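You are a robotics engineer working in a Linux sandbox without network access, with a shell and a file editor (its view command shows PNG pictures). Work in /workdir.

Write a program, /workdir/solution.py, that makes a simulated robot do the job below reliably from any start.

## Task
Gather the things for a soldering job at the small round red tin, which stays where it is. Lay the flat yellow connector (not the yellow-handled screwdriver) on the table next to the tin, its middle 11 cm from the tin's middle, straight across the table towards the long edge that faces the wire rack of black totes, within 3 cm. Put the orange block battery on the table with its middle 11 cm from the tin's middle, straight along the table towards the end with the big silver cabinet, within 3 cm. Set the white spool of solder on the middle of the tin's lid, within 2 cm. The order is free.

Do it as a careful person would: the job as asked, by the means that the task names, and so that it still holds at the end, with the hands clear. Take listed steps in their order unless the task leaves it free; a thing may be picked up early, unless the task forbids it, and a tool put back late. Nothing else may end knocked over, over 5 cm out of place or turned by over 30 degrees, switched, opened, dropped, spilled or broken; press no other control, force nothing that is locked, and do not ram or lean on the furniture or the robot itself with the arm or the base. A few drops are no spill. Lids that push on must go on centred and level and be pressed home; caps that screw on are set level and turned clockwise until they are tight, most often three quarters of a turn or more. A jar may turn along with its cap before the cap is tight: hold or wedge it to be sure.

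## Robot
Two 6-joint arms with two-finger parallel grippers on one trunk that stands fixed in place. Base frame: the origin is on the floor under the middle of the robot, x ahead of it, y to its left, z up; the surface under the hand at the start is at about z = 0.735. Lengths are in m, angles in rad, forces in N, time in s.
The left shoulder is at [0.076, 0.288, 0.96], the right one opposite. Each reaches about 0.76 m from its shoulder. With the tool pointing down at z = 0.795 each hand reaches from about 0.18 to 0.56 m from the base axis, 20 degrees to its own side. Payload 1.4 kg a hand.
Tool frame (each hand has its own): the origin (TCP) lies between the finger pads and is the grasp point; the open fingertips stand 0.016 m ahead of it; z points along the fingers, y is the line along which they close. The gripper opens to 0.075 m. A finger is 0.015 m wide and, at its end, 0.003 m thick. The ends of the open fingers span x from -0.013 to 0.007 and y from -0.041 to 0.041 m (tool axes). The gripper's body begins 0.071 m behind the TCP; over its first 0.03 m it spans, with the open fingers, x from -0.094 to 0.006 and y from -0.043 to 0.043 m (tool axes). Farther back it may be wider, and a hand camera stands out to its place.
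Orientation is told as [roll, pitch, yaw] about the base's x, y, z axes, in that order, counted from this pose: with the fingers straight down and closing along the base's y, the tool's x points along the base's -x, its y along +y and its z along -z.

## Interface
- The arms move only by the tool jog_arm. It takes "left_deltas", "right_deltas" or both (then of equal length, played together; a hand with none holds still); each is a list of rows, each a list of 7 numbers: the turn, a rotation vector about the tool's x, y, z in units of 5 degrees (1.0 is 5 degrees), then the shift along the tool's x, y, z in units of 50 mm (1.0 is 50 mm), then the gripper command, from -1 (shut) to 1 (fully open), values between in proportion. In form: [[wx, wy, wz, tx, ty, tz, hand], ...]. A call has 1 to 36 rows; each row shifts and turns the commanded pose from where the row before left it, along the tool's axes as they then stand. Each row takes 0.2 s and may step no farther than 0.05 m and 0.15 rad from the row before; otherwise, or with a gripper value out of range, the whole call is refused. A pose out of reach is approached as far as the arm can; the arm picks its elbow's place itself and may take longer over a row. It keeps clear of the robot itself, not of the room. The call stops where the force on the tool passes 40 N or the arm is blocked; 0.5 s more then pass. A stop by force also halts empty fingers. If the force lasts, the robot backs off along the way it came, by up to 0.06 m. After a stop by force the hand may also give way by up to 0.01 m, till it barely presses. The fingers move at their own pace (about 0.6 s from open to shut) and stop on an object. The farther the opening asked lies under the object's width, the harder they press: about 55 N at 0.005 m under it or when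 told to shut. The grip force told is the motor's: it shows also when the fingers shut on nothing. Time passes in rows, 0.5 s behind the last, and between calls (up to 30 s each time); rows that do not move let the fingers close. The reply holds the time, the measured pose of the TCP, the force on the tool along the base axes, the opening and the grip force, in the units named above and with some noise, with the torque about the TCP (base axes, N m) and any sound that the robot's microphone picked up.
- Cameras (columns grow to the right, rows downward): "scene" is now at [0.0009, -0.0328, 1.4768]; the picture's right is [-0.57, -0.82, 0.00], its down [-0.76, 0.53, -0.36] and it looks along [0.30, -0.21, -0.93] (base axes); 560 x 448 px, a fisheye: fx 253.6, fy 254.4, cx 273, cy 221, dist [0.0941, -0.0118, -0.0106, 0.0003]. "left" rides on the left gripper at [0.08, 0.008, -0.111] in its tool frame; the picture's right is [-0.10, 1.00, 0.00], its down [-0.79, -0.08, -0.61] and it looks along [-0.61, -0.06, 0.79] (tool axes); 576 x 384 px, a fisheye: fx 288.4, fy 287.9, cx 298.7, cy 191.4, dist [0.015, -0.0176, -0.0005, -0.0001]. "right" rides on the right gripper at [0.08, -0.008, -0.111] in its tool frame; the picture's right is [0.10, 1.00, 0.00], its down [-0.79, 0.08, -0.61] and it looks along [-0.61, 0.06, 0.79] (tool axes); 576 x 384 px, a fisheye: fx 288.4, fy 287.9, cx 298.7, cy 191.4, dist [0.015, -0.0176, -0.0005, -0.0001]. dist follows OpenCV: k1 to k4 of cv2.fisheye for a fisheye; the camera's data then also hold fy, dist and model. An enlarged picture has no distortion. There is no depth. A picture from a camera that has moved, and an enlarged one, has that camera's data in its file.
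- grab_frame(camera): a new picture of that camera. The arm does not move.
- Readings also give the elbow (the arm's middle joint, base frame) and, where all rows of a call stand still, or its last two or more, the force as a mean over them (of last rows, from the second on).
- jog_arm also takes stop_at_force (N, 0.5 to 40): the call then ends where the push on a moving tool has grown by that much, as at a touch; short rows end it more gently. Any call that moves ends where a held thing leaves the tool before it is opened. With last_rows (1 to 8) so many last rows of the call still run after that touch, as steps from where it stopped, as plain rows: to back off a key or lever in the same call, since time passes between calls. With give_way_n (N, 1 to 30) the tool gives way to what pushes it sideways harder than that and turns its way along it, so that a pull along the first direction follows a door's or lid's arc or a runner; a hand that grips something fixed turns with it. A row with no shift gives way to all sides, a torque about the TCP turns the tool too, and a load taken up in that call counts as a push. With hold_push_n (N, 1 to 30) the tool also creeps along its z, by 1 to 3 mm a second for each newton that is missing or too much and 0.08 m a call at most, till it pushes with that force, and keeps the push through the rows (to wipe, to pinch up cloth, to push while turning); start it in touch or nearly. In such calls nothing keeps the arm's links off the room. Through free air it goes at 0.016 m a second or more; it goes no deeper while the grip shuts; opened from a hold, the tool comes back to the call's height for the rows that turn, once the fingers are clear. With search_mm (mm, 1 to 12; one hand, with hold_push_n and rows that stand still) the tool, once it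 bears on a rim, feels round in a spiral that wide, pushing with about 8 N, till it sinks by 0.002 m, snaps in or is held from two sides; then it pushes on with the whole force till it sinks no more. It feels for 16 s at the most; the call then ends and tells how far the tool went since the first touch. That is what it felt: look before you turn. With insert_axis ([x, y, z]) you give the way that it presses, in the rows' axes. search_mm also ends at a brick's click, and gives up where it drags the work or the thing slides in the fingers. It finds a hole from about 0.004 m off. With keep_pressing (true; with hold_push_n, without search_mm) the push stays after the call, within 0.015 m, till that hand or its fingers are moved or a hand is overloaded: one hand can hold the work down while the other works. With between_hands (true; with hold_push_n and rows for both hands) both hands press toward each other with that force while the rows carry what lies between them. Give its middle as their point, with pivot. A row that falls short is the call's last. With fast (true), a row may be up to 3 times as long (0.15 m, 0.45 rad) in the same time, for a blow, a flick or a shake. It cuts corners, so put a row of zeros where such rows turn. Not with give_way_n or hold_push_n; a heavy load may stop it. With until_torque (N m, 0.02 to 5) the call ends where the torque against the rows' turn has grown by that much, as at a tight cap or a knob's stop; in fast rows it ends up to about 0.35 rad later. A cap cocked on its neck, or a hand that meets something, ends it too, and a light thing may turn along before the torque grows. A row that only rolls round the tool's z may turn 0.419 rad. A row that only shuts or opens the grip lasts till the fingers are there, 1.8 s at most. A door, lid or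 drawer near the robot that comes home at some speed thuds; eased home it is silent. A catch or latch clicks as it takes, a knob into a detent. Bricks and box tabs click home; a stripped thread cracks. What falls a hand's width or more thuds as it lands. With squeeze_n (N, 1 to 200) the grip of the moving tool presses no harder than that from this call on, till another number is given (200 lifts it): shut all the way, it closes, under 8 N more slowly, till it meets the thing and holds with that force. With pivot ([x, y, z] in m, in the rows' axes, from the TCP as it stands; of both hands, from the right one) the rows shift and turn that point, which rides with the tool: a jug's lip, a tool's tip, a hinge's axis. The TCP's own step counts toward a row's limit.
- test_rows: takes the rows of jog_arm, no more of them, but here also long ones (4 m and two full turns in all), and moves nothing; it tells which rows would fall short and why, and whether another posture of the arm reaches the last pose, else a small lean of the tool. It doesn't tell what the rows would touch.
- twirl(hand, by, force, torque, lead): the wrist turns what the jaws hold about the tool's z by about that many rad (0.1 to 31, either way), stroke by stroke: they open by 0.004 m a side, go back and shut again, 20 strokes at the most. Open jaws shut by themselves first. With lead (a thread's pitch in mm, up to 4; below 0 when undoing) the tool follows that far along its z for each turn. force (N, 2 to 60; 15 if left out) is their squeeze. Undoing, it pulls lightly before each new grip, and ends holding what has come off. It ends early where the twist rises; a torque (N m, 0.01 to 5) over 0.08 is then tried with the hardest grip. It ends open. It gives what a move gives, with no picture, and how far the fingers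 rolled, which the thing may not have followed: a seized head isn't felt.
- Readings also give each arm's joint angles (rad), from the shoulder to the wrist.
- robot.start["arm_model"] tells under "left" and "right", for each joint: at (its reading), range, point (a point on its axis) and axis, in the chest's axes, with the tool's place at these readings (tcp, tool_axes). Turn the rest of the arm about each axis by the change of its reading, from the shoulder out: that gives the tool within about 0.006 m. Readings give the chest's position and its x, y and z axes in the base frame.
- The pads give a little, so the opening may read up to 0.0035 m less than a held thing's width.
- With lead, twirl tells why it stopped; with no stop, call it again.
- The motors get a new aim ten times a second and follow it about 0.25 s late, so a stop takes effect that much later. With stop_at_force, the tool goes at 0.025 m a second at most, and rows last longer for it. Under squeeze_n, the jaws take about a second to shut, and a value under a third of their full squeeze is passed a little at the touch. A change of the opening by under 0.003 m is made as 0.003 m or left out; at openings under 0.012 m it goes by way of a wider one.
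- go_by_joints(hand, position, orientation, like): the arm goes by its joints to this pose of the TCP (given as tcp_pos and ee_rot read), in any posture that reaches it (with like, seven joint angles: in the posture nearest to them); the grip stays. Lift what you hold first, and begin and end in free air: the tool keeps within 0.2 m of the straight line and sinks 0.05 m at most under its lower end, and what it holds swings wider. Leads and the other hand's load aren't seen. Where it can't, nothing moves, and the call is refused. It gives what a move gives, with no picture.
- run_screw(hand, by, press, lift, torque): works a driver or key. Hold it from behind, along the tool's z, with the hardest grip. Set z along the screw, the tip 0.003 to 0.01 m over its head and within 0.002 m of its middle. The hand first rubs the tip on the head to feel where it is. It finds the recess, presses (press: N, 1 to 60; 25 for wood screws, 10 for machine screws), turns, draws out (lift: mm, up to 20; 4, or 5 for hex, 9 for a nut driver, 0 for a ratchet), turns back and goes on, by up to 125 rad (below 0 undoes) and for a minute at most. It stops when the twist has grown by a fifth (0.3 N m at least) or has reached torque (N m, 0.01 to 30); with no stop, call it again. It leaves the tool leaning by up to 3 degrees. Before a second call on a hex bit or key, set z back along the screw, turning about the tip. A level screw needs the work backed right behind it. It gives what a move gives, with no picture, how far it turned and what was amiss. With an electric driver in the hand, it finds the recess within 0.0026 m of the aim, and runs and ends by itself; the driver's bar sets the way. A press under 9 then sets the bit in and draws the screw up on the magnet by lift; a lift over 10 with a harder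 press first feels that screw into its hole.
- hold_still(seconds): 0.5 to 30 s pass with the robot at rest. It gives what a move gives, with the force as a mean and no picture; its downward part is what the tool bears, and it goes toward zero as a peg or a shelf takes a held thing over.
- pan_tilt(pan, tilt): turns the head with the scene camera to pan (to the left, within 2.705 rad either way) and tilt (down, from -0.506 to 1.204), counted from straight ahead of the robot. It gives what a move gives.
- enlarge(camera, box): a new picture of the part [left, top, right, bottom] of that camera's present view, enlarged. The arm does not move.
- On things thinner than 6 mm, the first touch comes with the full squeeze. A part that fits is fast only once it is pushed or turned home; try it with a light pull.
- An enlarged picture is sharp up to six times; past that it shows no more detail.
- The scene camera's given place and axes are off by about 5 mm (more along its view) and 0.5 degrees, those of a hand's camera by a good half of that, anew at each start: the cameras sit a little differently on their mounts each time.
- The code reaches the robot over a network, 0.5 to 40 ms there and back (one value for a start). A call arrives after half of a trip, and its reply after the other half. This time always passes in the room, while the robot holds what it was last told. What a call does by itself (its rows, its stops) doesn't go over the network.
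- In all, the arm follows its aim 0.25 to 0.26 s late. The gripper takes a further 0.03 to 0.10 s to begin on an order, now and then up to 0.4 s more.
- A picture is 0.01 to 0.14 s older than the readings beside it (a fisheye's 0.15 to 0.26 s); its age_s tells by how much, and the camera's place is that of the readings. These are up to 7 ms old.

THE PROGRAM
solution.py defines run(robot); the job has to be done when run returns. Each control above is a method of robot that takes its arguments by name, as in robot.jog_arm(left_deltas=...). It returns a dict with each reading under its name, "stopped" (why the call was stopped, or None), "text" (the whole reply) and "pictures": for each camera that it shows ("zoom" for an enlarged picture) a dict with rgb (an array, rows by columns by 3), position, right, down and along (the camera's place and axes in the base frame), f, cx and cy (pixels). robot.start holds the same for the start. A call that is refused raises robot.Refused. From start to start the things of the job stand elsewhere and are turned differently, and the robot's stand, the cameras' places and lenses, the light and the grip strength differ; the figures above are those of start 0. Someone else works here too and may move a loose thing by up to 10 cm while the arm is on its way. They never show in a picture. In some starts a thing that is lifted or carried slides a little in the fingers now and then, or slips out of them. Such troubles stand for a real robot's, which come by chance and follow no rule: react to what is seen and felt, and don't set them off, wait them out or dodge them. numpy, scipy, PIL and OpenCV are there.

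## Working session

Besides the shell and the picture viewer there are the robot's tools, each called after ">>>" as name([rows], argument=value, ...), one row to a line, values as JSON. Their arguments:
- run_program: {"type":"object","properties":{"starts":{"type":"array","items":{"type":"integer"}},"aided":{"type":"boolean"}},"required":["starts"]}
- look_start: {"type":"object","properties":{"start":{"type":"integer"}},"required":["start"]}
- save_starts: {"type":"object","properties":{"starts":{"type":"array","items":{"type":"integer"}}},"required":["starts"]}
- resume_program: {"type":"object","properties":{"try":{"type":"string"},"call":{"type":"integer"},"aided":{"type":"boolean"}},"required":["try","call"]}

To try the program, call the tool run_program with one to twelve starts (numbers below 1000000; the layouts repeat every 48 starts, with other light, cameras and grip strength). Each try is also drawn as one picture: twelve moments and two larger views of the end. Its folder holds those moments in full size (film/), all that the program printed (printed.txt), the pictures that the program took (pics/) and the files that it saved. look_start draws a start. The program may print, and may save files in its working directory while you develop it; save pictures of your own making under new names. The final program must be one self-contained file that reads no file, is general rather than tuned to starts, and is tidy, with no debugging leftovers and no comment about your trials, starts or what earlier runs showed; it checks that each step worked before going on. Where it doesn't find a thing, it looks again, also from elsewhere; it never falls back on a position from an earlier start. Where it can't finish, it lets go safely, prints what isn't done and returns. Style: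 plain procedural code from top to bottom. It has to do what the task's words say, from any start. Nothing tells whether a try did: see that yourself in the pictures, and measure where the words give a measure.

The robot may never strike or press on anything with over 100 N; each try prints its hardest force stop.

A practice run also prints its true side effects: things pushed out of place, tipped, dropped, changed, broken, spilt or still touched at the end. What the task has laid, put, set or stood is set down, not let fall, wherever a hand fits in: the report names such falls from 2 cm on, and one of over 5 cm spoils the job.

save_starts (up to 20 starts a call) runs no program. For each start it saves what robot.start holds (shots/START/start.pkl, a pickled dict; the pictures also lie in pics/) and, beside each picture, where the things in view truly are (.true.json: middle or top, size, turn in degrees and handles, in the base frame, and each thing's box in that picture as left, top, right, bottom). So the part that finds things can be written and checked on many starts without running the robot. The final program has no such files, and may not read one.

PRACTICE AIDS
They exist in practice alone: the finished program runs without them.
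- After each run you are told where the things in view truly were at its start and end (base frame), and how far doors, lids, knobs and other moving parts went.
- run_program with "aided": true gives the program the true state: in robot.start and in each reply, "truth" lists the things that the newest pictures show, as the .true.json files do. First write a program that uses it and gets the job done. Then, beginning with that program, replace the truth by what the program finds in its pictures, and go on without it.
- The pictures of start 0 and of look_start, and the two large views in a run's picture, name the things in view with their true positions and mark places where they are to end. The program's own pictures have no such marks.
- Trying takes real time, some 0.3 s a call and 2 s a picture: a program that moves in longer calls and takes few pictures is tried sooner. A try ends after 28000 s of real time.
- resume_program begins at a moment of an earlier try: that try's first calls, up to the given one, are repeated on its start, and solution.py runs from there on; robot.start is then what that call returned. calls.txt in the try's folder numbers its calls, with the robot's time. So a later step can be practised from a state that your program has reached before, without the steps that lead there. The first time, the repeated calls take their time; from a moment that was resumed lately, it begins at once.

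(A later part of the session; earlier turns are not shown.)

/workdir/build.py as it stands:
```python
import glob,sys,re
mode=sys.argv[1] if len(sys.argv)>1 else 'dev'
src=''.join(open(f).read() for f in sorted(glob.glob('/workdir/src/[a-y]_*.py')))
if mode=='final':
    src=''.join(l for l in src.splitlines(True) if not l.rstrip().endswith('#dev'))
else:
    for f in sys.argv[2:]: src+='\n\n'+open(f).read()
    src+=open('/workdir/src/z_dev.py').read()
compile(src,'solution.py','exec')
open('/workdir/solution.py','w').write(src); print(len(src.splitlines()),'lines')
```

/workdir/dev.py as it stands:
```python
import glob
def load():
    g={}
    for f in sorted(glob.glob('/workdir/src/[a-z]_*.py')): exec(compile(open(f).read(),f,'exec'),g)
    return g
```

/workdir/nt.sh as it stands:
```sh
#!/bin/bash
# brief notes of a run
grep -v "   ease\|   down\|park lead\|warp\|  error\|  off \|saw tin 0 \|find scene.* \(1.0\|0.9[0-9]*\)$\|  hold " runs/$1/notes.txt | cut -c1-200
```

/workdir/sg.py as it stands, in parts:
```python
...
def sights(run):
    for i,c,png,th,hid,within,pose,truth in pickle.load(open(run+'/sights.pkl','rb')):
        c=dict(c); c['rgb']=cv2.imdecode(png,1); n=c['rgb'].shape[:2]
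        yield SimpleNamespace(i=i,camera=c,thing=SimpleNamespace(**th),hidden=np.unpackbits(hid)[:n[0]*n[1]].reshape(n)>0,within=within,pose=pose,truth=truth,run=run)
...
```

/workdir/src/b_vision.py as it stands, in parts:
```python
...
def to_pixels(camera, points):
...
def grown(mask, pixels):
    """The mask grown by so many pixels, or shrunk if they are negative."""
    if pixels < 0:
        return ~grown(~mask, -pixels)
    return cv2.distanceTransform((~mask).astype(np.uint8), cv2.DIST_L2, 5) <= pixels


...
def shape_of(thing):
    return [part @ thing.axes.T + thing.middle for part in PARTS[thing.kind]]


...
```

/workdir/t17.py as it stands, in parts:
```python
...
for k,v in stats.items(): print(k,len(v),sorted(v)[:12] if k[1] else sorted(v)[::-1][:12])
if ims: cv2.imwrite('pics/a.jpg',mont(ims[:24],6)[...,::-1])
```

```bash
cd /workdir && ./nt.sh 015_start54 | head -70
```

```text
[19] rack 0.5 [np.int64(5776), np.int64(0)]
[31] find scene connector [711.6 -37.6 746. ] yaw -13  err [-1.4 17.4] trueyaw -104.0 0.79
[43] plan connector right cost 5.9 (place 0.7) [682.2 -34.  755.7] head 11 tilt 48 bank 0 pad [-22.2   0.    8. ] open 54 gaps [19.4 10.7 23.8] spare 5 -> [ 506.8 -106.3  755.7] head 64 tilt 48 bank 0
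[43] plan battery right cost 0.7 (place 0.0) [374.  83. 767.] head 28 tilt 12 bank 0 pad [0. 0. 2.] open 56 gaps [ 98.8  93.2 100.2] spare 45 -> [ 413.6 -198.6  767. ] head 30 tilt 12 bank 0
[47]   saw battery (0.91, 'whole', array([-8. , 20.1, -2.1,  4.5, -2.8,  0.4,  1.8, -4. ,  1.6]))
[48]   saw tin (0.82, 'colour', array([-11.6,  25.8,  -0.7,   5. ,  -3.8,  -1.5,   0. ,   0. ,   0. ]))
[48]   both 0.82 [-12.8  25.6  -1.1   4.9  -3.7  -1.1  -0.6   2.1   0.7]
[48] plan battery right cost 0.8 (place 0.0) [372.9  84.8 766.4] head 28 tilt 18 bank 0 pad [0. 0. 2.] open 56 gaps [90.3 92.8 97.1] spare 53 -> [ 413.  -198.9  766.4] head 30 tilt 18 bank 0
[51]   saw battery (1.0, 'whole', array([ 2. ,  0.8, -1.2, -0.4,  0. ,  0.1, -0.5, -0.3, -0.3]))
[52]   saw tin (1.0, 'colour', array([-0.6,  3.2, -2.5, -0.8, -1.4, -0.4,  0. ,  0. ,  0. ]))
[52]   both 0.99 [ 0.7  1.4 -0.6 -0.3 -0.5 -0.1 -0.2  0.6 -0.4]
[58]   saw battery (1.0, 'colour', array([ 2.4,  1.1,  1.4,  0.2,  0.2, -0. , -0.4,  0.7, -0.2]))
[59]   saw tin (1.0, 'colour', array([ 0.9,  0.3,  1.1, -0.2, -0.5,  0.1,  0. ,  0. ,  0. ]))
[59]   both 1.0 [ 1.8 -0.   2.2  0.1 -0.2 -0.  -0.1 -0.2  0.1]
[63]   saw battery (1.0, 'colour', array([ 0.6, -0.4,  0.9,  0. ,  0.6,  0. ,  0. , -0. , -0.3]))
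[64]   grip 0.0252 56.0
[67]   held at [373.2  84.6 782.3] yaw -62  err [ 5.2 13.6] trueyaw 117.0 dz 1.3 tilt 1 truetilt 2
[67]   placing 0.03 [ 414.  -199.8  765.7] head 30 tilt 17 bank -0
[70]   saw tin (0.92, 'colour', array([  7.1, -13.1,   2.5,  -2.1,  -3.1,  -1.8,   0. ,   0. ,   0. ]))
[72]   held at [ 424.2 -209.3  845.1] yaw -62  err [ 3.2 11.7] trueyaw 119.0 dz -0.9 tilt 4 truetilt 4
[72]   placing 0.05 [ 413.9 -200.   769. ] head 30 tilt 16 bank -0
[88]   touch [ 2.1  0.8 -0.2]
[111] plan connector right cost 5.8 (place 1.0) [692.8 -36.2 755.7] head 3 tilt 48 bank 10 pad [-11.1  -0.    8. ] open 54 gaps [20.6 12.9 20.1] spare 3 -> [ 517.8 -100.3  759.6] head 66 tilt 44 bank 
[114]   saw connector
[114]   unseen connector in sight
[114] SETBACK the connector is not where it was
[136] plan connector right cost 6.6 (place 1.0) [692.7 -36.1 755.7] head 3 tilt 48 bank 10 pad [-11.1  -0.    8. ] open 54 gaps [20.1 12.3 20.1] spare 3 -> [ 517.8 -100.2  759.6] head 66 tilt 44 bank 
[139]   saw connector
[139]   unseen connector in sight
[139] SETBACK the connector is not where it was
[161] plan connector right cost 7.4 (place 1.0) [692.6 -36.  755.7] head 3 tilt 48 bank 10 pad [-11.1  -0.    8. ] open 54 gaps [17.  15.4 20.1] spare 3 -> [ 517.8 -100.   759.6] head 66 tilt 44 bank 
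[162] STOP right stopped in row 29 (right hand): the arm was blocked; the commanded pose is now the measured one [ 4.5  1.4 -3.5] [ 9.4  3.6 20.8]
[163] SETBACK stopped in row 29 (right hand): the arm was blocked; the commanded pose is now the measured one
[185] plan connector right cost 7.2 (place 1.0) [692.7 -36.1 755.7] head 3 tilt 48 bank 10 pad [-11.1   0.    8. ] open 54 gaps [24.7 15.4 20.1] spare 3 -> [ 517.7 -100.2  759.6] head 66 tilt 44 bank 
[188]   saw connector
[188]   unseen connector in sight
[188] SETBACK the connector is not where it was
[210] plan connector right cost 9.1 (place 1.2) [676.6 -32.8 755.7] head 11 tilt 48 bank -10 pad [-27.7   0.    8. ] open 54 gaps [16.   7.8 22.9] spare 2 -> [ 512.  -115.6  760.6] head 84 tilt 44 ban
[211] STOP right stopped in row 31 (right hand): the arm was blocked; the commanded pose is now the measured one [5.3 1.4 0.1] [9.  1.6 7.5]
[212] SETBACK stopped in row 31 (right hand): the arm was blocked; the commanded pose is now the measured one
[234] plan connector right cost 9.2 (place 1.0) [692.7 -36.2 755.7] head 3 tilt 48 bank 10 pad [-11.1  -0.    8. ] open 54 gaps [15.6 13.1 20.1] spare 3 -> [ 517.6 -100.   759.6] head 66 tilt 44 bank 
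[237]   saw connector
[237]   unseen connector in sight
[237] SETBACK the connector is not where it was
[238] STOP right None [ 2.8  1.2 -2.2] [ 3.9  0.8 30. ]
[260] plan connector right cost 8.9 (place 1.0) [692.7 -36.1 755.7] head 3 tilt 48 bank 10 pad [-11.1  -0.    8. ] open 54 gaps [25.5 12.7 20.1] spare 3 -> [517.8 -99.7 759.6] head 66 tilt 44 bank 10
[263]   saw connector (-0.01, 'colour', array([ -6.1,  -1.4, -10.9,  -0.4,   2.6,   0.6,   1.3,   0.3,  -3.6]))
[263]   unseen connector in sight
[263] SETBACK the connector is not where it was
[285] plan connector right cost 9.1 (place 1.3) [687.4 -35.4 755.3] head 11 tilt 51 bank -10 pad [-16.6   0.    8. ] open 54 gaps [17.7  9.3 15.2] spare 3 -> [ 514.3 -104.2  759.5] head 74 tilt 47 ban
[286] STOP right stopped in row 31 (right hand): the arm was blocked; the commanded pose is now the measured one [ 5.7  2.8 -1.8] [ 9.1  0.2 15.2]
[287] SETBACK stopped in row 31 (right hand): the arm was blocked; the commanded pose is now the measured one
[309] plan connector right cost 9.5 (place 1.2) [682.  -34.2 755.3] head 11 tilt 51 bank -10 pad [-22.2   0.    8. ] open 54 gaps [17.2  9.2 15.2] spare 8 -> [ 510.6 -108.7  759.8] head 74 tilt 47 ban
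[312]   saw connector
[312]   unseen connector in sight
[312] SETBACK the connector is not where it was
[334] plan connector right cost 10.3 (place 1.2) [682.1 -33.9 755.3] head 11 tilt 51 bank -10 pad [-22.2  -0.    8. ] open 54 gaps [17.7  9.2 15.2] spare 7 -> [ 510.6 -108.6  759.8] head 74 tilt 47 ba
[337]   saw connector
[337]   unseen connector in sight
[337] SETBACK the connector is not where it was
[359] plan connector right cost 9.6 (place 1.0) [692.8 -35.8 755.7] head 3 tilt 48 bank 10 pad [-11.1  -0.    8. ] open 54 gaps [21.2 15.3 20.1] spare 2 -> [ 517.8 -100.1  759.6] head 66 tilt 44 bank 
[360] STOP right stopped in row 29 (right hand): the arm was blocked; the commanded pose is now the measured one [ 3.3  0.8 -0.8] [ 9.7  0.5 14.3]
[361] SETBACK stopped in row 29 (right hand): the arm was blocked; the commanded pose is now the measured one
[369] find scene tin [417.2 -86.  764.5] yaw 8  err [ 7.2 14. ] trueyaw -90.0 0.89
[383] plan connector right cost 10.7 (place 1.0) [692.8 -35.9 755.7] head 3 tilt 48 bank 10 pad [-11.1   0.    8. ] open 54 gaps [20.6 12.8 20.1] spare 2 -> [ 517.6 -100.3  759.6] head 66 tilt 44 bank
[386]   saw connector (-0.01, 'colour', array([-3.7,  0.7, -9.6, -0.4,  1.4,  1.5,  0.8, -0.1, -7.6]))
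[386]   unseen connector in sight
[386] SETBACK the connector is not where it was
[408] plan connector right cost 10.9 (place 1.2) [682.  -33.9 755.3] head 11 tilt 51 bank -10 pad [-22.2  -0.    8. ] open 54 gaps [17.5  9.1 15.2] spare 7 -> [ 510.6 -108.4  759.8] head 74 tilt 47 ba
[411]   saw connector
```

```bash
cd /workdir && ./nt.sh 015_start78 | head -80; ./nt.sh 015_start55 | grep -B8 -A3 SETBACK
```

```text
[19] rack 45.0 [np.int64(6032), np.int64(0)]
[40] plan connector left cost 1.0 (place 0.1) [552.4 566.4 758.4] head 31 tilt 27 bank 0 pad [0. 0. 8.] open 54 gaps [44.2 60.9 76.4] spare 45 -> [433.8 362.7 758.4] head 20 tilt 27 bank 0
[43]   saw connector (1.0, 'colour', array([-1.6,  2.9,  5.3, -0.1, -2.7,  0.4,  0.5, -0.4, -1. ]))
[43]   saw tin
[43] plan connector left cost 1.1 (place 0.0) [543.4 560.6 758.8] head 30 tilt 24 bank 0 pad [-11.1  -0.    8. ] open 54 gaps [53.1 52.6 83.5] spare 34 -> [424.9 356.2 758.8] head 30 tilt 24 bank 0
[50]   saw connector (1.0, 'colour', array([-1.5, -0.4,  0.2,  0.1, -0.7,  0. ,  0.3,  0.1,  0. ]))
[50]   saw tin
[56]   saw connector (0.97, 'colour', array([-0.6, -0.4,  0.2,  0.1, -0.3, -0. ,  0.4,  0.4,  0.1]))
[57]   grip 0.0252 55.7
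[60]   held at [551.5 568.1 771. ] yaw 31  err [-1.5 -1.9] trueyaw -59.0 dz 1.0 tilt 2 truetilt 2
[60]   placing 0.17 [424.5 354.5 755.7] head 30 tilt 24 bank -1
[62]   saw tin
[62]   unseen tin hidden
[64]   held at [438.2 367.5 830.4] yaw 30  err [-2.8  1.5] trueyaw -60.0 dz 0.4 tilt 3 truetilt 4
[64]   placing 0.13 [424.1 354.5 756.8] head 29 tilt 27 bank 0
[80]   touch [ 1.3  1.  -1. ]
[103] plan battery left cost 3.3 (place 0.8) [191.5 393.2 769. ] head 18 tilt -36 bank 0 pad [ 5.2 -0.   2. ] open 47 gaps [20.6 32.5 36.2] spare 201 -> [442.2 214.7 770. ] head 60 tilt -33 bank 0
[106]   saw battery (0.97, 'whole', array([ 3.2, -1.8,  0.3,  1.3, -2.2,  0.3, -0.6, -0.1, -1.6]))
[107]   saw tin (0.49, 'colour', array([ 3.2,  0.8, -1.5,  1.6, -4.3,  0.7,  0. ,  0. ,  0. ]))
[107]   both 0.49 [ 2.  -1.1 -0.5  1.8 -4.1  1.5  2.8  0.7 -0.5]
[107] plan battery left cost 3.4 (place 0.6) [193.9 393.8 775. ] head 27 tilt -33 bank 0 pad [5.2 0.  8. ] open 47 gaps [19.1 29.8 48.4] spare 193 -> [442.2 214.8 775. ] head 70 tilt -33 bank 0
[111]   saw battery (1.0, 'whole', array([-0.4,  1. , -2.7,  0.1, -0.3, -0.1,  0.3, -0.2,  0.4]))
[112]   saw tin (0.95, 'colour', array([-2.1,  1.9, -3.1,  0. , -0.3,  0.1,  0. ,  0. ,  0. ]))
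[112]   both 0.95 [-1.7  2.1 -3.   0.  -0.2 -0.  -1.1  0.8  0.5]
[116]   saw battery (0.14, 'whole', array([-0.3, -0.1, -0.8, -0. ,  0. ,  0. ,  0.1,  0. , -0.2]))
[116]   unseen battery in sight
[116] SETBACK the battery is not where it was
[138] plan battery left cost 4.0 (place 0.8) [191.4 393.2 769. ] head 18 tilt -36 bank 0 pad [5.2 0.  2. ] open 47 gaps [20.6 21.7 36.2] spare 201 -> [442.2 214.7 770. ] head 60 tilt -33 bank 0
[141]   saw battery (0.98, 'whole', array([ 3.4,  0.7, -2.8,  0.6, -1.7,  0.3, -0.6,  0.9, -1.5]))
[142]   saw tin (0.5, 'colour', array([ 3. ,  1.4, -1.6,  1.6, -4.4,  0.8,  0. ,  0. ,  0. ]))
[142]   both 0.5 [ 1.9 -0.9 -0.5  1.9 -4.   1.7  2.8  0.3 -0. ]
[142] plan battery left cost 4.2 (place 1.0) [194.2 393.5 769. ] head 18 tilt -36 bank 0 pad [5.2 0.  2. ] open 47 gaps [23.  23.  36.2] spare 187 -> [441.1 203.6 769. ] head -90 tilt -36 bank 0
[147]   saw battery (1.0, 'whole', array([-1.4,  0.5, -3. , -0.2, -0.1,  0. ,  0.3,  0.1, -0.1]))
[148]   saw tin (0.93, 'colour', array([-3.3,  2.2, -3.2, -0.2, -0.5, -0. ,  0. ,  0. ,  0. ]))
[148]   both 0.92 [-3.4  1.3 -3.4 -0.3 -0.4  0.2 -1.3  0.9  0. ]
[153]   saw battery (0.1, 'whole', array([ 0.2, -0.6, -0.9,  0. , -0. , -0. , -0. ,  0.1,  0.2]))
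[153]   unseen battery in sight
[153] SETBACK the battery is not where it was
[175] plan battery left cost 3.7 (place 0.3) [191.  393.3 775. ] head 38 tilt -33 bank 0 pad [ 5.2 -0.   8. ] open 35 gaps [16.6 23.6 48.4] spare 208 -> [443.8 213.9 775. ] head 60 tilt -33 bank 0
[178]   saw battery (0.93, 'whole', array([ 6.4,  2.8, -1.7,  0.5, -0.6,  0.4, -1.1, -0.3, -1.6]))
[179]   saw tin (0.71, 'colour', array([ 0.6,  5.3, -3. ,  1.2, -4.8,  0.9,  0. ,  0. ,  0. ]))
[179]   both 0.71 [ 0.3  1.9 -0.6  1.7 -4.2  1.8  1.   0.3 -0.3]
[179] plan battery left cost 4.4 (place 0.5) [192.  393.6 775. ] head 38 tilt -33 bank 0 pad [5.2 0.  8. ] open 35 gaps [17.1 24.  48.4] spare 194 -> [443.  214.5 775. ] head 70 tilt -33 bank 0
[184]   saw battery (1.0, 'whole', array([-0.5, -0. , -1.7,  0. , -0.1,  0. ,  0.5,  0.5, -0.3]))
[185]   saw tin (0.96, 'colour', array([-0.4,  0.9, -4.1,  0. , -0.3, -0.1,  0. ,  0. ,  0. ]))
[185]   both 0.96 [-0.4 -0.2 -2.3  0.4  0.1  0.2  0.4  0.5 -0.2]
[189]   saw battery (0.22, 'whole', array([ 0.1, -0.8, -0.8, -0. ,  0. , -0. , -0. ,  0.2,  0.1]))
[189]   unseen battery in sight
[189] SETBACK the battery is not where it was
[212] plan battery left cost 4.5 (place 0.6) [191.3 393.5 769. ] head 38 tilt -36 bank 0 pad [ 5.2 -0.   2. ] open 35 gaps [16.7 24.8 36.2] spare 197 -> [443.8 214.  770. ] head 60 tilt -33 bank 0
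[215]   saw battery (0.96, 'whole', array([ 3. ,  2.1, -2.7,  0.7, -2.4,  0. , -0.5, -0.4, -2.5]))
[216]   saw tin (0.77, 'colour', array([ 2.2,  6.5, -3.6,  1.3, -4.7,  0.5,  0. ,  0. ,  0. ]))
[216]   both 0.78 [ 0.3  2.8 -1.8  1.7 -4.3  1.7  1.4  0.9 -0.9]
[216] plan battery left cost 5.2 (place 0.7) [192.4 394.1 769. ] head 38 tilt -33 bank 0 pad [5.2 0.  2. ] open 47 gaps [12.8 21.  42.4] spare 194 -> [442.9 214.1 770. ] head 70 tilt -30 bank 0
[220]   saw battery (1.0, 'whole', array([-0.6, -0.7, -0.4, -0.1, -0.1,  0. ,  0.2,  0.2, -0.2]))
[221]   saw tin (0.95, 'colour', array([-0.3,  0.5, -3. , -0. , -0.3, -0.2,  0. ,  0. ,  0. ]))
[221]   both 0.95 [-0.4 -0.8 -1.   0.4  0.2  0.2  0.2  0.4 -0.1]
[225]   saw battery (0.1, 'whole', array([ 0.5, -0.6, -1. ,  0. ,  0. , -0.1, -0.1,  0.1,  0.3]))
[225]   unseen battery in sight
[225] SETBACK the battery is not where it was
[226] STOP left None [ 2.1  0.6 -1.6] [ 1.   1.4 51.4]
[228] STOP left None [-0.4  0.4 -1.9] [133.3  93.2 240.3]
[230] STOP left None [-0.2  0.5 -1.2] [133.1  93.  240. ]
[232] STOP left None [ 0.8  0.3 -0.4] [133.3  92.6 240. ]
[252] plan battery left cost 4.6 (place 0.8) [191.6 393.3 769. ] head 18 tilt -36 bank 0 pad [ 5.2 -0.   2. ] open 47 gaps [20.7 26.6 36.2] spare 201 -> [442.3 214.8 770. ] head 60 tilt -33 bank 0
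[255]   saw battery (0.99, 'whole', array([ 5. , -1.7,  0.5,  0.9, -2.2, -0. ,  0.5, -0.6, -1.5]))
[256]   saw tin (0.54, 'colour', array([ 3.3,  0.7, -1.5,  1.5, -4.4,  0.7,  0. ,  0. ,  0. ]))
[256]   both 0.54 [ 2.5 -1.3 -0.4  1.8 -4.1  1.4  2.7  0.5 -0.2]
[256] plan battery left cost 4.8 (place 1.0) [194.3 393.7 769. ] head 18 tilt -36 bank 0 pad [5.2 0.  2. ] open 47 gaps [23.1 28.2 36.2] spare 187 -> [441.2 203.6 769. ] head -90 tilt -36 bank 0
[260]   saw battery (1.0, 'whole', array([-1.9,  0.1, -1. ,  0.2, -0.7, -0.1,  0.3, -0.6, -0.6]))
[261]   saw tin (0.93, 'colour', array([-3.3,  3. , -3.3, -0.1, -0.4,  0.1,  0. ,  0. ,  0. ]))
[261]   both 0.93 [-3.5  1.8 -2.9  0.1 -0.3  0.4 -1.1  1.1 -0.2]
[265]   saw battery (0.55, 'whole', array([ 0.2, -0.2, -1.2, -0. , -0. ,  0. ,  0.1,  0.1, -0.1]))
[266]   grip 0.0162 55.8
[269]   held at [186.2 394.6 794.2] yaw 17  err [ 2.2 -0.4] trueyaw 17.0 dz 1.2 tilt 3 truetilt 0
[269]   placing 1.1 [437.4 202.3 766.2] head -100 tilt -35 bank -2
[273]   saw tin (0.79, 'colour', array([-0. , -4.8,  4.5, -4. ,  1.8,  0.4,  0. ,  0. ,  0. ]))
[275]   held at [436.7 203.7 884.6] yaw -99  err [ 6.7 -4.3] trueyaw -99.0 dz -0.4 tilt 5 truetilt 7
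[275]   placing 0.3 [438.4 203.4 766.2] head -100 tilt -35 bank -5
[289]   touch [0.4 0.4 0.5]
[136]   touch [-0.1 -0.   1. ]
[159] plan spool left cost 1.4 (place 0.2) [268.6  53.7 762.9] head -30 tilt -6 bank 0 pad [0. 0. 5.] open 75 gaps [28.5 19.9 88.7] spare 146 -> [323.1 254.1 821.9] head -31 tilt -6 bank 0
[162]   saw spool (1.0, 'colour', array([ 1.9,  1.1, -2.6,  1. , -1.4,  0.1,  0.6, -0.1, -0.3]))
[163]   saw tin (0.97, 'colour', array([-12.7,  -0.9,  -4.6,   2.7,  -2. ,   4.3,   0. ,   0. ,   0. ]))
[163]   both 0.95 [-3.3 -1.7 -2.6  2.2 -1.6  6.6 -4.4 -1.1 -1. ]
[163] plan spool left cost 1.6 (place 0.2) [264.5  52.4 763. ] head -30 tilt -9 bank 0 pad [0. 0. 5.] open 75 gaps [31.6 18.3 83.5] spare 134 -> [323.4 253.9 822. ] head -30 tilt -9 bank 0
[167]   saw spool (-0.01, 'edges', array([-4.6,  5.7, -4.5,  0.6,  0.5, -0. ,  1. , -1.1,  0.2]))
[167]   unseen spool in sight
[167] SETBACK the spool is not where it was
[196] plan spool left cost 1.2 (place 0.1) [312.5 -26.3 764.8] head -20 tilt 9 bank 0 pad [0. 0. 8.] open 75 gaps [36. 30. 99.] spare 116 -> [321.2 254.1 823.8] head -19 tilt 9 bank 0
[199]   saw spool (1.0, 'edges', array([ 2. ,  4.2, -2.7,  0.7, -0.9, -0.1, -0.3,  0.7,  0.5]))
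[199]   saw tin
```

```bash
cd /workdir && cat > raw.py <<'EOF'
# python raw.py run:i,i,... : raw sights with expected outline (magenta) and hidden (blue)
from sg import *
ims=[]
for a in sys.argv[1:]:
    run,ids=a.split(':'); ids=[int(i) for i in ids.split(',')]
    for s in sights('runs/'+run):
        if s.i in ids:
            im=s.camera['rgb'].copy(); 
            e=s.hidden&~grown(s.hidden,-2); im[e]=(0,0,255)
            for part in shape_of(s.thing):
                cv2.polylines(im,[cv2.convexHull(to_pixels(s.camera,part).round().astype(np.int32))],True,(255,0,255),1)
            im=cv2.resize(im,(420,420),interpolation=cv2.INTER_AREA); cv2.putText(im,f'{run[-2:]}:{s.i}',(5,20),0,.6,(255,255,0),2); ims.append(im)
n=min(4,len(ims)); o=np.zeros((420*((len(ims)+n-1)//n),420*n,3),np.uint8)
for k,im in enumerate(ims): o[k//n*420:k//n*420+420,k%n*420:k%n*420+420]=im
cv2.imwrite('pics/a.jpg',o[...,::-1])
EOF
python raw.py 015_start54:114,263 015_start78:116,189; cat sg.py
```

```text
# offline look at hand-camera sights
import dev,pickle,glob,sys,os; from off import mont
G=dev.load(); globals().update({k:v for k,v in G.items() if k!='__builtins__'})
def sights(run):
    for i,c,png,th,hid,within,pose,truth in pickle.load(open(run+'/sights.pkl','rb')):
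        c=dict(c); c['rgb']=cv2.imdecode(png,1); n=c['rgb'].shape[:2]
        yield SimpleNamespace(i=i,camera=c,thing=SimpleNamespace(**th),hidden=np.unpackbits(hid)[:n[0]*n[1]].reshape(n)>0,within=within,pose=pose,truth=truth,run=run)
def out():
    os.chdir('/workdir/pics'); save_fits(); os.chdir('/workdir')
def cands(s):
    th=s.thing
    return outlines(s.camera,th.kind,th.middle,s.within+.015,s.hidden)+(edge_outlines(s.camera,th,s.hidden) if th.kind=='spool' else [])
def fit(s,doubt=1.0):
    G['NOTES'].clear(); f=best_sight(cands(s),s.thing,s.pose[0],doubt); return f,G['NOTES'][-1]
```

View /workdir/pics/a.jpg

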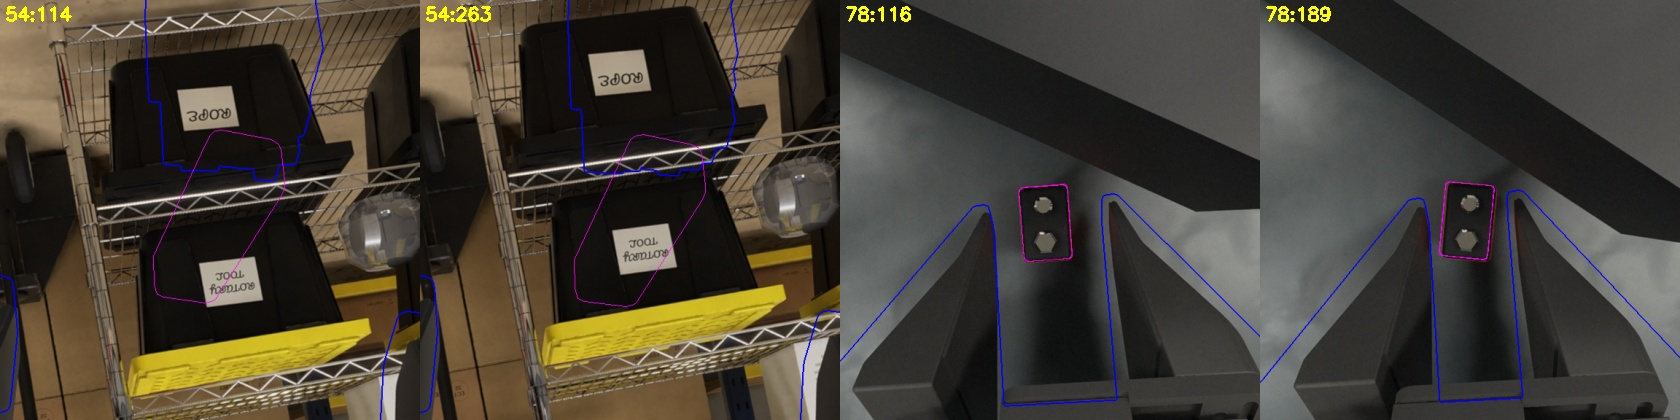

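```bash
cd /workdir && python - <<'EOF'
import pickle,numpy as np
np.set_printoptions(precision=3,suppress=True,linewidth=200)
L=pickle.load(open('runs/015_start54/log.pkl','rb'))
for i in list(range(111,118))+[161,162,163]:
    n,k,r=L[i]
    kk={a:(len(b) if isinstance(b,list) and len(b)>7 else b) for a,b in k.items()}
    print(i,n,str(kk)[:150])
    if 'right_tcp_pos' in r: print('   ',r['t'],r['right_tcp_pos'],r['right_ee_rot'],r['right_joint angles'],r['right_force'],r['right_ft_torque'],r.get('stopped'))
    for c,p in r['pictures'].items(): print('   pic',c,{a:np.round(b,3) if not isinstance(b,str) else b for a,b in p.items()})
print(L[161][2]['text'])
EOF
ls runs/015_start54 runs/015_start54/pics | head -30
```

```text
111 jog_arm {'right_deltas': 29}
    161.5 [0.6036, -0.0579, 0.8639] [0.121, -0.489, -0.044] [0.417, 1.225, 0.0, 0.403, 1.021, 1.67, 0.407] [9.1, 4.8, -0.6] [-0.02, 0.11, 0.03] None
112 hold_still {'seconds': 0.5}
    162.6 [0.6031, -0.0578, 0.8601] [0.119, -0.484, -0.043] [0.417, 1.232, 0.0, 0.401, 1.019, 1.67, 0.407] [9.3, 5.2, -0.1] [-0.03, 0.11, 0.06] None
113 enlarge {'camera': 'right', 'box': [230, 57, 369, 195]}
   pic zoom {'position': array([ 0.481, -0.073,  0.92 ]), 'right': array([-0.099,  0.993,  0.058]), 'down': array([ 0.408, -0.013,  0.913]), 'along': array([ 0.908,  0.114, -0.404]), 'f': np.float64(1087.1), 'cx': np.float64(284.4), 'cy': np.float64(560.1), 'age_s': np.float64(0.253)}
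114 jog_arm {'right_deltas': 8}
    164.8 [0.5781, -0.0705, 0.9328] [0.115, -0.476, -0.044] [0.415, 1.072, 0.0, 0.422, 1.169, 1.67, 0.407] [4.8, 2.3, -0.8] [-0.04, 0.0, 0.05] None
115 jog_arm {'right_deltas': [[7.58525042555602e-16, 0.0, 2.5803906209271675e-15, -0.04914631730128627, -0.04120123026823801, -0.5453421210152839, 1.0], [-5.45872
    166.8 [0.4864, -0.1132, 1.1311] [0.202, -0.609, -0.095] [0.408, 0.627, 0.0, 0.414, 1.47, 1.665, 0.408] [-0.2, -0.8, -0.4] [0.07, -0.1, 0.12] None
116 jog_arm {'right_deltas': 33}
    174.0 [0.5251, -0.299, 1.3892] [-3.124, -1.257, 3.121] [0.005, -0.044, 0.0, 1.299, 0.002, 1.578, -0.009] [-0.1, 1.5, -1.5] [0.01, -0.02, -0.06] None
117 go_by_joints {'hand': 'right', 'position': [0.5223025772874825, -0.3, 1.3918797651243844], 'orientation': [3.141592653589793, -1.25, 3.141592653589793], 'like': [0
    174.8 [0.5247, -0.2999, 1.3891] [-3.122, -1.257, 3.121] [0.002, -0.044, 0.0, 1.3, 0.002, 1.573, -0.007] [0.3, 1.1, 1.1] [-0.03, -0.03, -0.09] None
161 jog_arm {'right_deltas': 29}
    234.5 [0.599, -0.0618, 0.8474] [0.1, -0.447, -0.035] [0.415, 1.309, 0.0, 0.286, 1.1, 1.669, 0.405] [4.5, 1.4, -3.5] [-0.01, 0.13, 0.01] stopped in row 29 (right hand): the arm was blocked; the commanded pose is now the measured one
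162 go_by_joints {'hand': 'right', 'position': [0.599, -0.0618, 0.8474], 'orientation': [0.1, -0.44700000000000006, -0.03500000000000001], 'like': [0.4142141816067146,
    235.3 [0.5884, -0.0661, 0.8229] [0.066, -0.386, -0.021] [0.415, 1.347, 0.0, 0.291, 1.124, 1.67, 0.403] [4.0, 0.3, -3.0] [-0.07, 0.19, 0.0] None
163 jog_arm {'right_deltas': 9}
    237.6 [0.5734, -0.0732, 0.9208] [0.094, -0.44, -0.03] [0.415, 1.093, 0.0, 0.417, 1.192, 1.669, 0.401] [4.6, 2.6, -0.7] [0.03, -0.08, 0.05] None
t: 234.5
left_tcp_pos: [0.5228, 0.2999, 1.3916]
left_ee_rot: [3.138, -1.251, -3.138]
left_force: [0.0, 0.2, 0.4]
left_ft_torque: [0.02, 0.03, 0.0]
left_grip_width: 0.075
left_grasp_force: 0.0
left_joint angles: [0.002, -0.049, 0.0, 1.299, 0.0, 1.573, -0.002]
left_elbow: [0.067, 0.3001, 1.2241]
right_tcp_pos: [0.599, -0.0618, 0.8474]
right_ee_rot: [0.1, -0.447, -0.035]
right_force: [4.5, 1.4, -3.5]
right_ft_torque: [-0.01, 0.13, 0.01]
right_grip_width: 0.075
right_grasp_force: 0.2
right_joint angles: [0.415, 1.309, 0.0, 0.286, 1.1, 1.669, 0.405]
right_elbow: [0.3121, -0.189, 1.0282]
right joints allow a turn about the tool's z of: [1.571, 0.0]
chest position: [-0.0001, 0.0, 0.9602]
chest axes: [[1.0, 0.0, 0.0], [0.0, 1.0, 0.0], [0.0, 0.0, 1.0]]
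head pan, tilt: [0.386, 0.848]
stops so far: 1
stopped in row 29 (right hand): the arm was blocked; the commanded pose is now the measured one
runs/015_start54:
calls.txt
dbg_01_edge.jpg
dbg_02_bare.jpg
dbg_03_heights.jpg
dbg_04_bare.jpg
dbg_05_heights.jpg
dbg_06_bare.jpg
dbg_07_heights.jpg
dbg_08_bare.jpg
dbg_09_heights.jpg
dbg_10_bare.jpg
dbg_11_heights.jpg
dbg_12_bare.jpg
dbg_13_heights.jpg
dbg_14_bare.jpg
dbg_15_heights.jpg
dbg_16_bare.jpg
dbg_17_heights.jpg
dbg_18_bare.jpg
dbg_19_heights.jpg
dbg_20_bare.jpg
dbg_21_heights.jpg
dbg_22_bare.jpg
dbg_23_heights.jpg
dbg_24_bare.jpg
dbg_25_heights.jpg
dbg_26_bare.jpg
dbg_27_heights.jpg
dbg_28_bare.jpg
```

```bash
cd /workdir && ls runs/015_start54/pics | sed -n 1,200p | tr '\n' ' ' | cut -c1-1500; echo; sed -n 108,120p runs/015_start54/calls.txt | cut -c1-150; ls runs/015_start54/film
```

```text
000_left.json 000_left.png 000_right.json 000_right.png 000_scene.json 000_scene.png 015_scene.json 015_scene.png 016_zoom.json 016_zoom.png 018_scene.json 018_scene.png 020_scene.json 020_scene.png 022_scene.json 022_scene.png 024_scene.json 024_scene.png 025_zoom.json 025_zoom.png 026_zoom.json 026_zoom.png 027_zoom.json 027_zoom.png 028_zoom.json 028_zoom.png 030_zoom.json 030_zoom.png 031_zoom.json 031_zoom.png 032_zoom.json 032_zoom.png 033_zoom.json 033_zoom.png 034_zoom.json 034_zoom.png 035_zoom.json 035_zoom.png 038_scene.json 038_scene.png 039_zoom.json 039_zoom.png 040_zoom.json 040_zoom.png 041_zoom.json 041_zoom.png 042_zoom.json 042_zoom.png 044_scene.json 044_scene.png 045_zoom.json 045_zoom.png 046_zoom.json 046_zoom.png 047_zoom.json 047_zoom.png 048_zoom.json 048_zoom.png 053_zoom.json 053_zoom.png 054_zoom.json 054_zoom.png 058_zoom.json 058_zoom.png 059_zoom.json 059_zoom.png 066_zoom.json 066_zoom.png 067_zoom.json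 067_zoom.png 072_zoom.json 072_zoom.png 077_zoom.json 077_zoom.png 081_zoom.json 081_zoom.png 083_zoom.json 083_zoom.png 110_scene.json 110_scene.png 111_zoom.json 111_zoom.png 112_zoom.json 112_zoom.png 113_zoom.json 113_zoom.png 114_zoom.json 114_zoom.png 117_scene.json 117_scene.png 118_zoom.json 118_zoom.png 119_zoom.json 119_zoom.png 120_zoom.json 120_zoom.png 121_zoom.json 121_zoom.png 123_scene.json 123_scene.png 124_zoom.json 124_zoom.png 125_zoom.json 125_zoom.png 126_zoom.json 126_zoom.png 127_zoom.json 127_zoom.png 131_zoom.json 131_

108 148.1 s enlarge
109 148.1 s enlarge
110 148.2 s enlarge
111 161.5 s jog_arm
112 162.6 s hold_still
113 162.6 s enlarge
114 164.8 s jog_arm
115 166.8 s jog_arm
116 174.0 s jog_arm
117 174.8 s go_by_joints
118 175.8 s pan_tilt
119 175.9 s grab_frame
120 177.2 s enlarge
00_0s.png
01_50s.png
02_138s.png
03_184s.png
04_286s.png
05_362s.png
06_408s.png
07_474s.png
08_521s.png
09_556s.png
10_594s.png
11_630s.png
```

View /workdir/runs/015_start54/film.png

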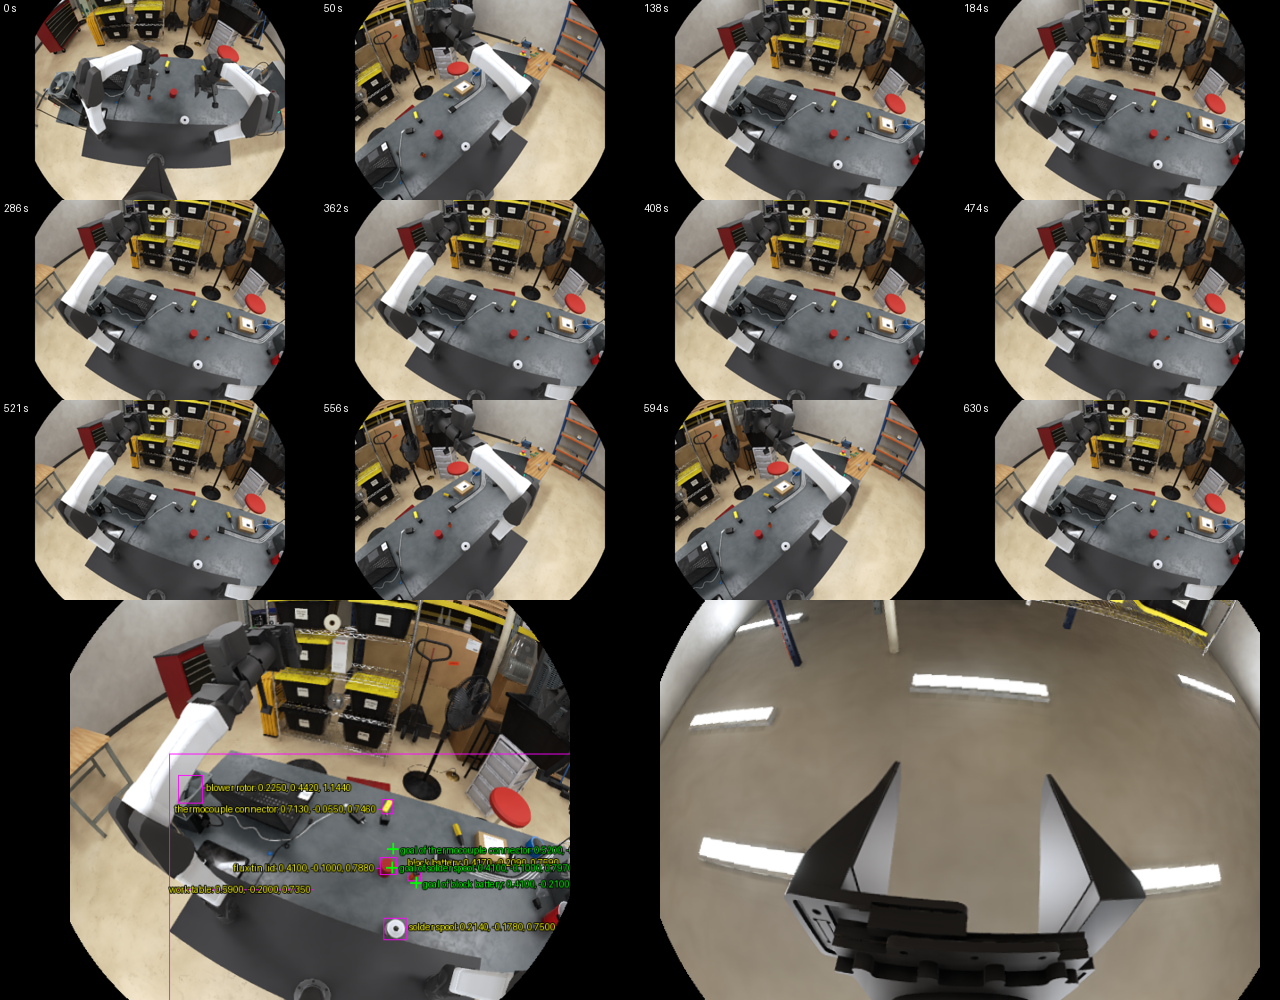

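```bash
cd /workdir && cat runs/015_start54/pics/131_zoom.json | head -50; python - <<'EOF'
import pickle,numpy as np
np.set_printoptions(precision=3,suppress=True,linewidth=200)
L=pickle.load(open('runs/015_start54/log.pkl','rb'))
r=L[112][2]; print(r['text']); print(L[113][2]['text']); print(L[113][2].get('truth'))
EOF
./nt.sh 015_start52 | grep -A12 "plan connector" | head -60
```

```text
{"position": [0.4809, -0.0732, 0.9205], "right": [-0.0992, 0.9934, 0.0585], "down": [0.4079, -0.013, 0.9129], "along": [0.9076, 0.1144, -0.4038], "f": 1087.1, "cx": 284.4, "cy": 560.1, "age_s": 0.253}t: 162.6
left_tcp_pos: [0.5229, 0.2996, 1.3914]
left_ee_rot: [3.138, -1.251, -3.138]
left_force: [0.2, -0.3, 0.7]
left_mean force: [0.22, -0.29, 0.12]
left_ft_torque: [0.01, 0.02, -0.02]
left_grip_width: 0.075
left_grasp_force: 0.0
left_joint angles: [0.002, -0.047, 0.0, 1.299, 0.002, 1.571, -0.002]
left_elbow: [0.067, 0.3001, 1.2241]
right_tcp_pos: [0.6031, -0.0578, 0.8601]
right_ee_rot: [0.119, -0.484, -0.043]
right_force: [9.3, 5.2, -0.1]
right_mean force: [9.05, 4.67, -0.94]
right_ft_torque: [-0.03, 0.11, 0.06]
right_grip_width: 0.075
right_grasp_force: 0.0
right_joint angles: [0.417, 1.232, 0.0, 0.401, 1.019, 1.67, 0.407]
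right_elbow: [0.3058, -0.1909, 1.048]
chest position: [-0.0001, 0.0, 0.9602]
chest axes: [[1.0, 0.0, 0.0], [0.0, 1.0, 0.0], [0.0, 0.0, 1.0]]
head pan, tilt: [0.384, 0.848]
3.77 times; it has an f, cx and cy of its own
[{'name': 'thermocouple connector', 'centre': [0.713, -0.055, 0.746], 'size': [0.026, 0.083, 0.022], 'yaw': -104.0, 'tilt': 0, 'foot_top_z': [0.735, 0.757]}, {'name': 'work table', 'top': [0.59, -0.2, 0.735], 'size': [2.1, 0.45], 'yaw': -90.0}, {'name': 'block battery', 'centre': [0.417, -0.209, 0.759], 'size': [0.026, 0.017, 0.048], 'yaw': 121.0, 'tilt': 0, 'foot_top_z': [0.735, 0.783]}, {'name': 'solder spool', 'centre': [0.214, -0.178, 0.75], 'size': [0.058, 0.058, 0.031], 'yaw': 102.0, 'tilt': 0, 'foot_top_z': [0.735, 0.766]}, {'name': 'flux tin lid', 'centre': [0.41, -0.1, 0.788], 'size': [0.055, 0.054, 0.012], 'yaw': -90.0, 'tilt': 0, 'foot_top_z': [0.782, 0.794]}, {'name': 'stepper motor', 'centre': [0.63, -0.055, 0.764], 'size': [0.035, 0.035, 0.058], 'yaw': -80.0, 'tilt': 0, 'foot_top_z': [0.735, 0.793]}, {'name': 'power adapter', 'centre': [0.606, 0.052, 0.749], 'size': [0.078, 0.042, 0.028], 'yaw': 60.0, 'tilt': 0, 'foot_top_z': [0.735, 0.763]}, {'name': 'usb plug', 'centre': [0.658, 0.11, 0.738], 'size': [0.034, 0.014, 0.007], 'yaw': -80.0, 'tilt': 0, 'foot_top_z': [0.735, 0.742]}, {'name': 'flux tin', 'centre': [0.41, -0.1, 0.763], 'size': [0.05, 0.05, 0.056], 'yaw': -90.0, 'tilt': 0, 'foot_top_z': [0.735, 0.791]}, {'name': 'data plug', 'centre': [0.526, 0.235, 0.739], 'size': [0.014, 0.038, 0.008], 'yaw': -90.0, 'tilt': 0, 'foot_top_z': [0.735, 0.743]}, {'name': 'motor connector', 'centre': [0.525, -0.314, 0.745], 'size': [0.062, 0.052, 0.02], 'yaw': -90.0, 'tilt': 0, 'foot_top_z': [0.735, 0.755]}, {'name': 'screwdriver', 'centre': [0.639, -0.403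, 0.747], 'size': [0.175, 0.029, 0.025], 'yaw': -160.0, 'tilt': 1, 'foot_top_z': [0.733, 0.761]}, {'name': 'blower rotor', 'centre': [0.225, 0.442, 1.144], 'moves': 'turns', 'axis': [0.0, 0.0, 1.0], 'pivot': [0.225, 0.442, 1.128], 'now': 0.0, 'shut_open': [0.0, 360.0]}, {'name': 'rubber grommet', 'centre': [0.379, 0.275, 0.738], 'size': [0.022, 0.022, 0.006], 'yaw': -90.0, 'tilt': 0, 'foot_top_z': [0.735, 0.741]}, {'name': 'usb cable', 'centre': [0.461, 0.325, 0.737], 'corners': [[0.655, 0.127, 0.738], [0.412, 0.577, 0.738], [0.412, 0.577, 0.738], [0.655, 0.127, 0.738]], 'top_z': 0.738}]
[40] plan connector right cost 8.7 (place 1.0) [700.4 -37.8 755.3] head 10 tilt 51 bank 10 pad [-5.5  0.   8. ] open 54 gaps [ 9.4 19.4 12.5] spare 6 -> [ 509.9 -112.1  758.8] head 64 tilt 47 bank 10
[40] plan battery right cost 0.8 (place 0.0) [368.9  49.7 767. ] head 22 tilt 12 bank 0 pad [0. 0. 2.] open 56 gaps [ 88.8  78.1 100.2] spare 73 -> [ 402.5 -214.1  767. ] head 20 tilt 12 bank 0
[43]   saw battery (1.0, 'colour', array([-5.8,  1.1, -1.1,  0.5, -1.8,  0.4,  1.3,  0.1, -2.2]))
[44]   saw tin (1.0, 'colour', array([-3.8,  4.3, -0.4, -0.3, -2.7, -0.2,  0. ,  0. ,  0. ]))
[44]   both 1.0 [-6.   1.5  0.7  0.2 -2.2  1.2  2.9  0.4 -1.1]
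[44] plan battery right cost 0.8 (place 0.0) [372.1  50.4 767.3] head 21 tilt 9 bank 0 pad [ 0. -0.  2.] open 56 gaps [ 93.5  78.6 101.5] spare 49 -> [ 402.8 -214.   767.3] head 20 tilt 9 bank 0
[48]   saw battery (1.0, 'colour', array([ 2.1, -1.3, -1.7,  0.3,  0.4,  0. , -0.2,  0.3, -0.3]))
[49]   saw tin (1.0, 'colour', array([-0.2, -0.8, -1.1, -0.4, -0.6,  0.2,  0. ,  0. ,  0. ]))
[49]   both 1.0 [ 1.4 -1.1 -0.2 -0.1 -0.1 -0.2  0.4  0.4 -0.1]
[54]   saw battery (1.0, 'colour', array([ 1.6, -1.8,  0.3,  0.5,  0.5,  0. , -0.3,  0.4, -0.2]))
[58]   grip 0.0252 58.2
[61]   held at [370.9  51.1 786.2] yaw -70  err [-2.1 -0.9] trueyaw -69.0 dz 2.2 tilt 1 truetilt 2
[61]   placing 0.01 [ 405.9 -216.9  766.9] head 20 tilt 8 bank -0
--
[104] plan connector right cost 7.7 (place 0.8) [684.4 -33.4 755.7] head 10 tilt 48 bank 0 pad [-22.2   0.    8. ] open 54 gaps [ 8.8 13.  23.8] spare 3 -> [ 496.6 -123.   755.7] head 64 tilt 48 bank 
[107]   saw connector (0.83, 'colour', array([-7.1,  1.7,  5.5, -0.6, -1.2,  0.7,  1.4, -0.2, -2.1]))
[107]   saw tin
[107] plan connector right cost 11.1 (place 1.0) [691.2 -34.3 755.3] head 8 tilt 51 bank 10 pad [-16.7  -0.    8. ] open 54 gaps [ 6.6 12.6 12.5] spare 4 -> [ 501.6 -119.2  759.5] head 64 tilt 47 bank
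[110]   saw connector (0.73, 'colour', array([-0.7, -1. ,  0.3, -0.1,  0.2, -0.1,  0.1,  0.2, -0.3]))
[110]   saw tin
[115]   saw connector (0.66, 'colour', array([ 0.1, -0.8, -0.1, -0. ,  0. , -0.2, -0. ,  0.2,  0.5]))
[115]   saw tin
[122]   saw connector
[122]   unseen connector hidden
[123]   grip 0.0252 58.2
[126]   held at [701.  -48.2 753.6] yaw -16  err [-4.  -8.2] trueyaw -82.0 dz -2.4 tilt 4 truetilt 10
[126]   placing 0.99 [ 502.2 -118.7  760.3] head 64 tilt 47 bank 10
[128]   saw tin
[128]   unseen tin hidden
[130]   held at [506.9 -95.8 865.5] yaw 63  err [-9.1 -1.8] trueyaw -26.0 dz 3.5 tilt 14 truetilt 11
```

```bash
cd /workdir && cp solution.py /tmp/sol_dev.py && cat > x_look.py <<'EOF'
def run(robot):
    r = robot.grab_frame(camera="right"); cv2.imwrite("a_right.jpg", r["pictures"]["right"]["rgb"][..., ::-1])
    r = robot.enlarge(camera="right", box=[230, 57, 369, 195]); cv2.imwrite("b_zoom.jpg", r["pictures"]["zoom"]["rgb"][..., ::-1])
    r = robot.hold_still(seconds=2.0); print(r["right_tcp_pos"], r["right_ee_rot"])
    r = robot.grab_frame(camera="right"); cv2.imwrite("c_right.jpg", r["pictures"]["right"]["rgb"][..., ::-1])
    r = robot.enlarge(camera="right", box=[230, 57, 369, 195]); cv2.imwrite("d_zoom.jpg", r["pictures"]["zoom"]["rgb"][..., ::-1])
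    r = robot.grab_frame(camera="scene"); cv2.imwrite("e_scene.jpg", r["pictures"]["scene"]["rgb"][..., ::-1])
EOF
python build.py dev x_look.py
```

```text
1637 lines
```

>>> resume_program(try="015_start54", call=112, aided=true)

```text
start 54: the program ran to its end; ended at 165 s after 6 calls; force stops 0; side effects: none; picture: runs/016_start54/film.png
truly, at the start (base frame, m): thermocouple connector middle [0.713, -0.055, 0.746], turned -104.0 degrees; work table top [0.59, -0.2, 0.735], turned -90.0 degrees; block battery middle [0.372, 0.074, 0.759], turned 117.0 degrees; solder spool middle [0.214, -0.178, 0.75], turned 102.0 degrees; flux tin lid middle [0.41, -0.1, 0.788], turned -90.0 degrees; flux tin middle [0.41, -0.1, 0.763], turned -90.0 degrees; rubber grommet middle [0.379, 0.275, 0.738], turned -90.0 degrees; splice connector middle [0.325, 0.32, 0.74], turned -70.0 degrees; motor connector middle [0.525, -0.314, 0.745], turned -90.0 degrees; data plug middle [0.526, 0.235, 0.739], turned -90.0 degrees; usb cable middle [0.461, 0.325, 0.737]; power adapter middle [0.606, 0.052, 0.749], turned 60.0 degrees; stepper motor middle [0.63, -0.055, 0.764], turned -80.0 degrees; usb plug middle [0.658, 0.11, 0.738], turned -80.0 degrees; laptop lid middle [0.408, 0.467, 0.871], turned to 107.0 degrees (shut 0.0, open 135.0); blower rotor middle [0.225, 0.442, 1.144], turned to 0.0 degrees (shut 0.0, open 360.0)
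truly, at the end (base frame, m): thermocouple connector middle [0.713, -0.055, 0.746], turned -104.0 degrees; work table top [0.59, -0.2, 0.735], turned -90.0 degrees; block battery middle [0.417, -0.209, 0.759], turned 121.0 degrees; solder spool middle [0.214, -0.178, 0.75], turned 102.0 degrees; flux tin lid middle [0.41, -0.1, 0.788], turned -90.0 degrees; stepper motor middle [0.63, -0.055, 0.764], turned -80.0 degrees; power adapter middle [0.606, 0.052, 0.749], turned 60.0 degrees; flux tin middle [0.41, -0.1, 0.763], turned -90.0 degrees; usb plug middle [0.658, 0.11, 0.738], turned -80.0 degrees; motor connector middle [0.525, -0.314, 0.745], turned -90.0 degrees; data plug middle [0.526, 0.235, 0.739], turned -90.0 degrees; screwdriver middle [0.639, -0.403, 0.747], turned -160.0 degrees; rubber grommet middle [0.379, 0.275, 0.738], turned -90.0 degrees; blower rotor middle [0.225, 0.442, 1.144], turned to 0.0 degrees (shut 0.0, open 360.0); usb cable middle [0.461, 0.325, 0.737]
truly, parts that move: laptop lid turns from 0 (shut) to 135 (open) degrees: 107 at the start, 107 to 107 on the way, 107 at the end; blower rotor turns from 0 (shut) to 360 (open) degrees: 0 at the start, 0 to 0 on the way, 0 at the end; carton lid turns from 0 (shut) to 150 (open) degrees: -0 at the start, -0 to -0 on the way, -0 at the end
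[0.6027, -0.0583, 0.8578] [0.117, -0.48, -0.042]
```

```bash
cd /workdir && python - <<'EOF'
import cv2,numpy as np
ims=[cv2.imread(f'runs/016_start54/{n}.jpg') for n in 'a_right b_zoom c_right d_zoom e_scene'.split()]
ims=[cv2.resize(i,(int(i.shape[1]*340/i.shape[0]),340)) for i in ims]
cv2.imwrite('pics/a.jpg',np.hstack(ims))
EOF
```

```text
(no output)
```

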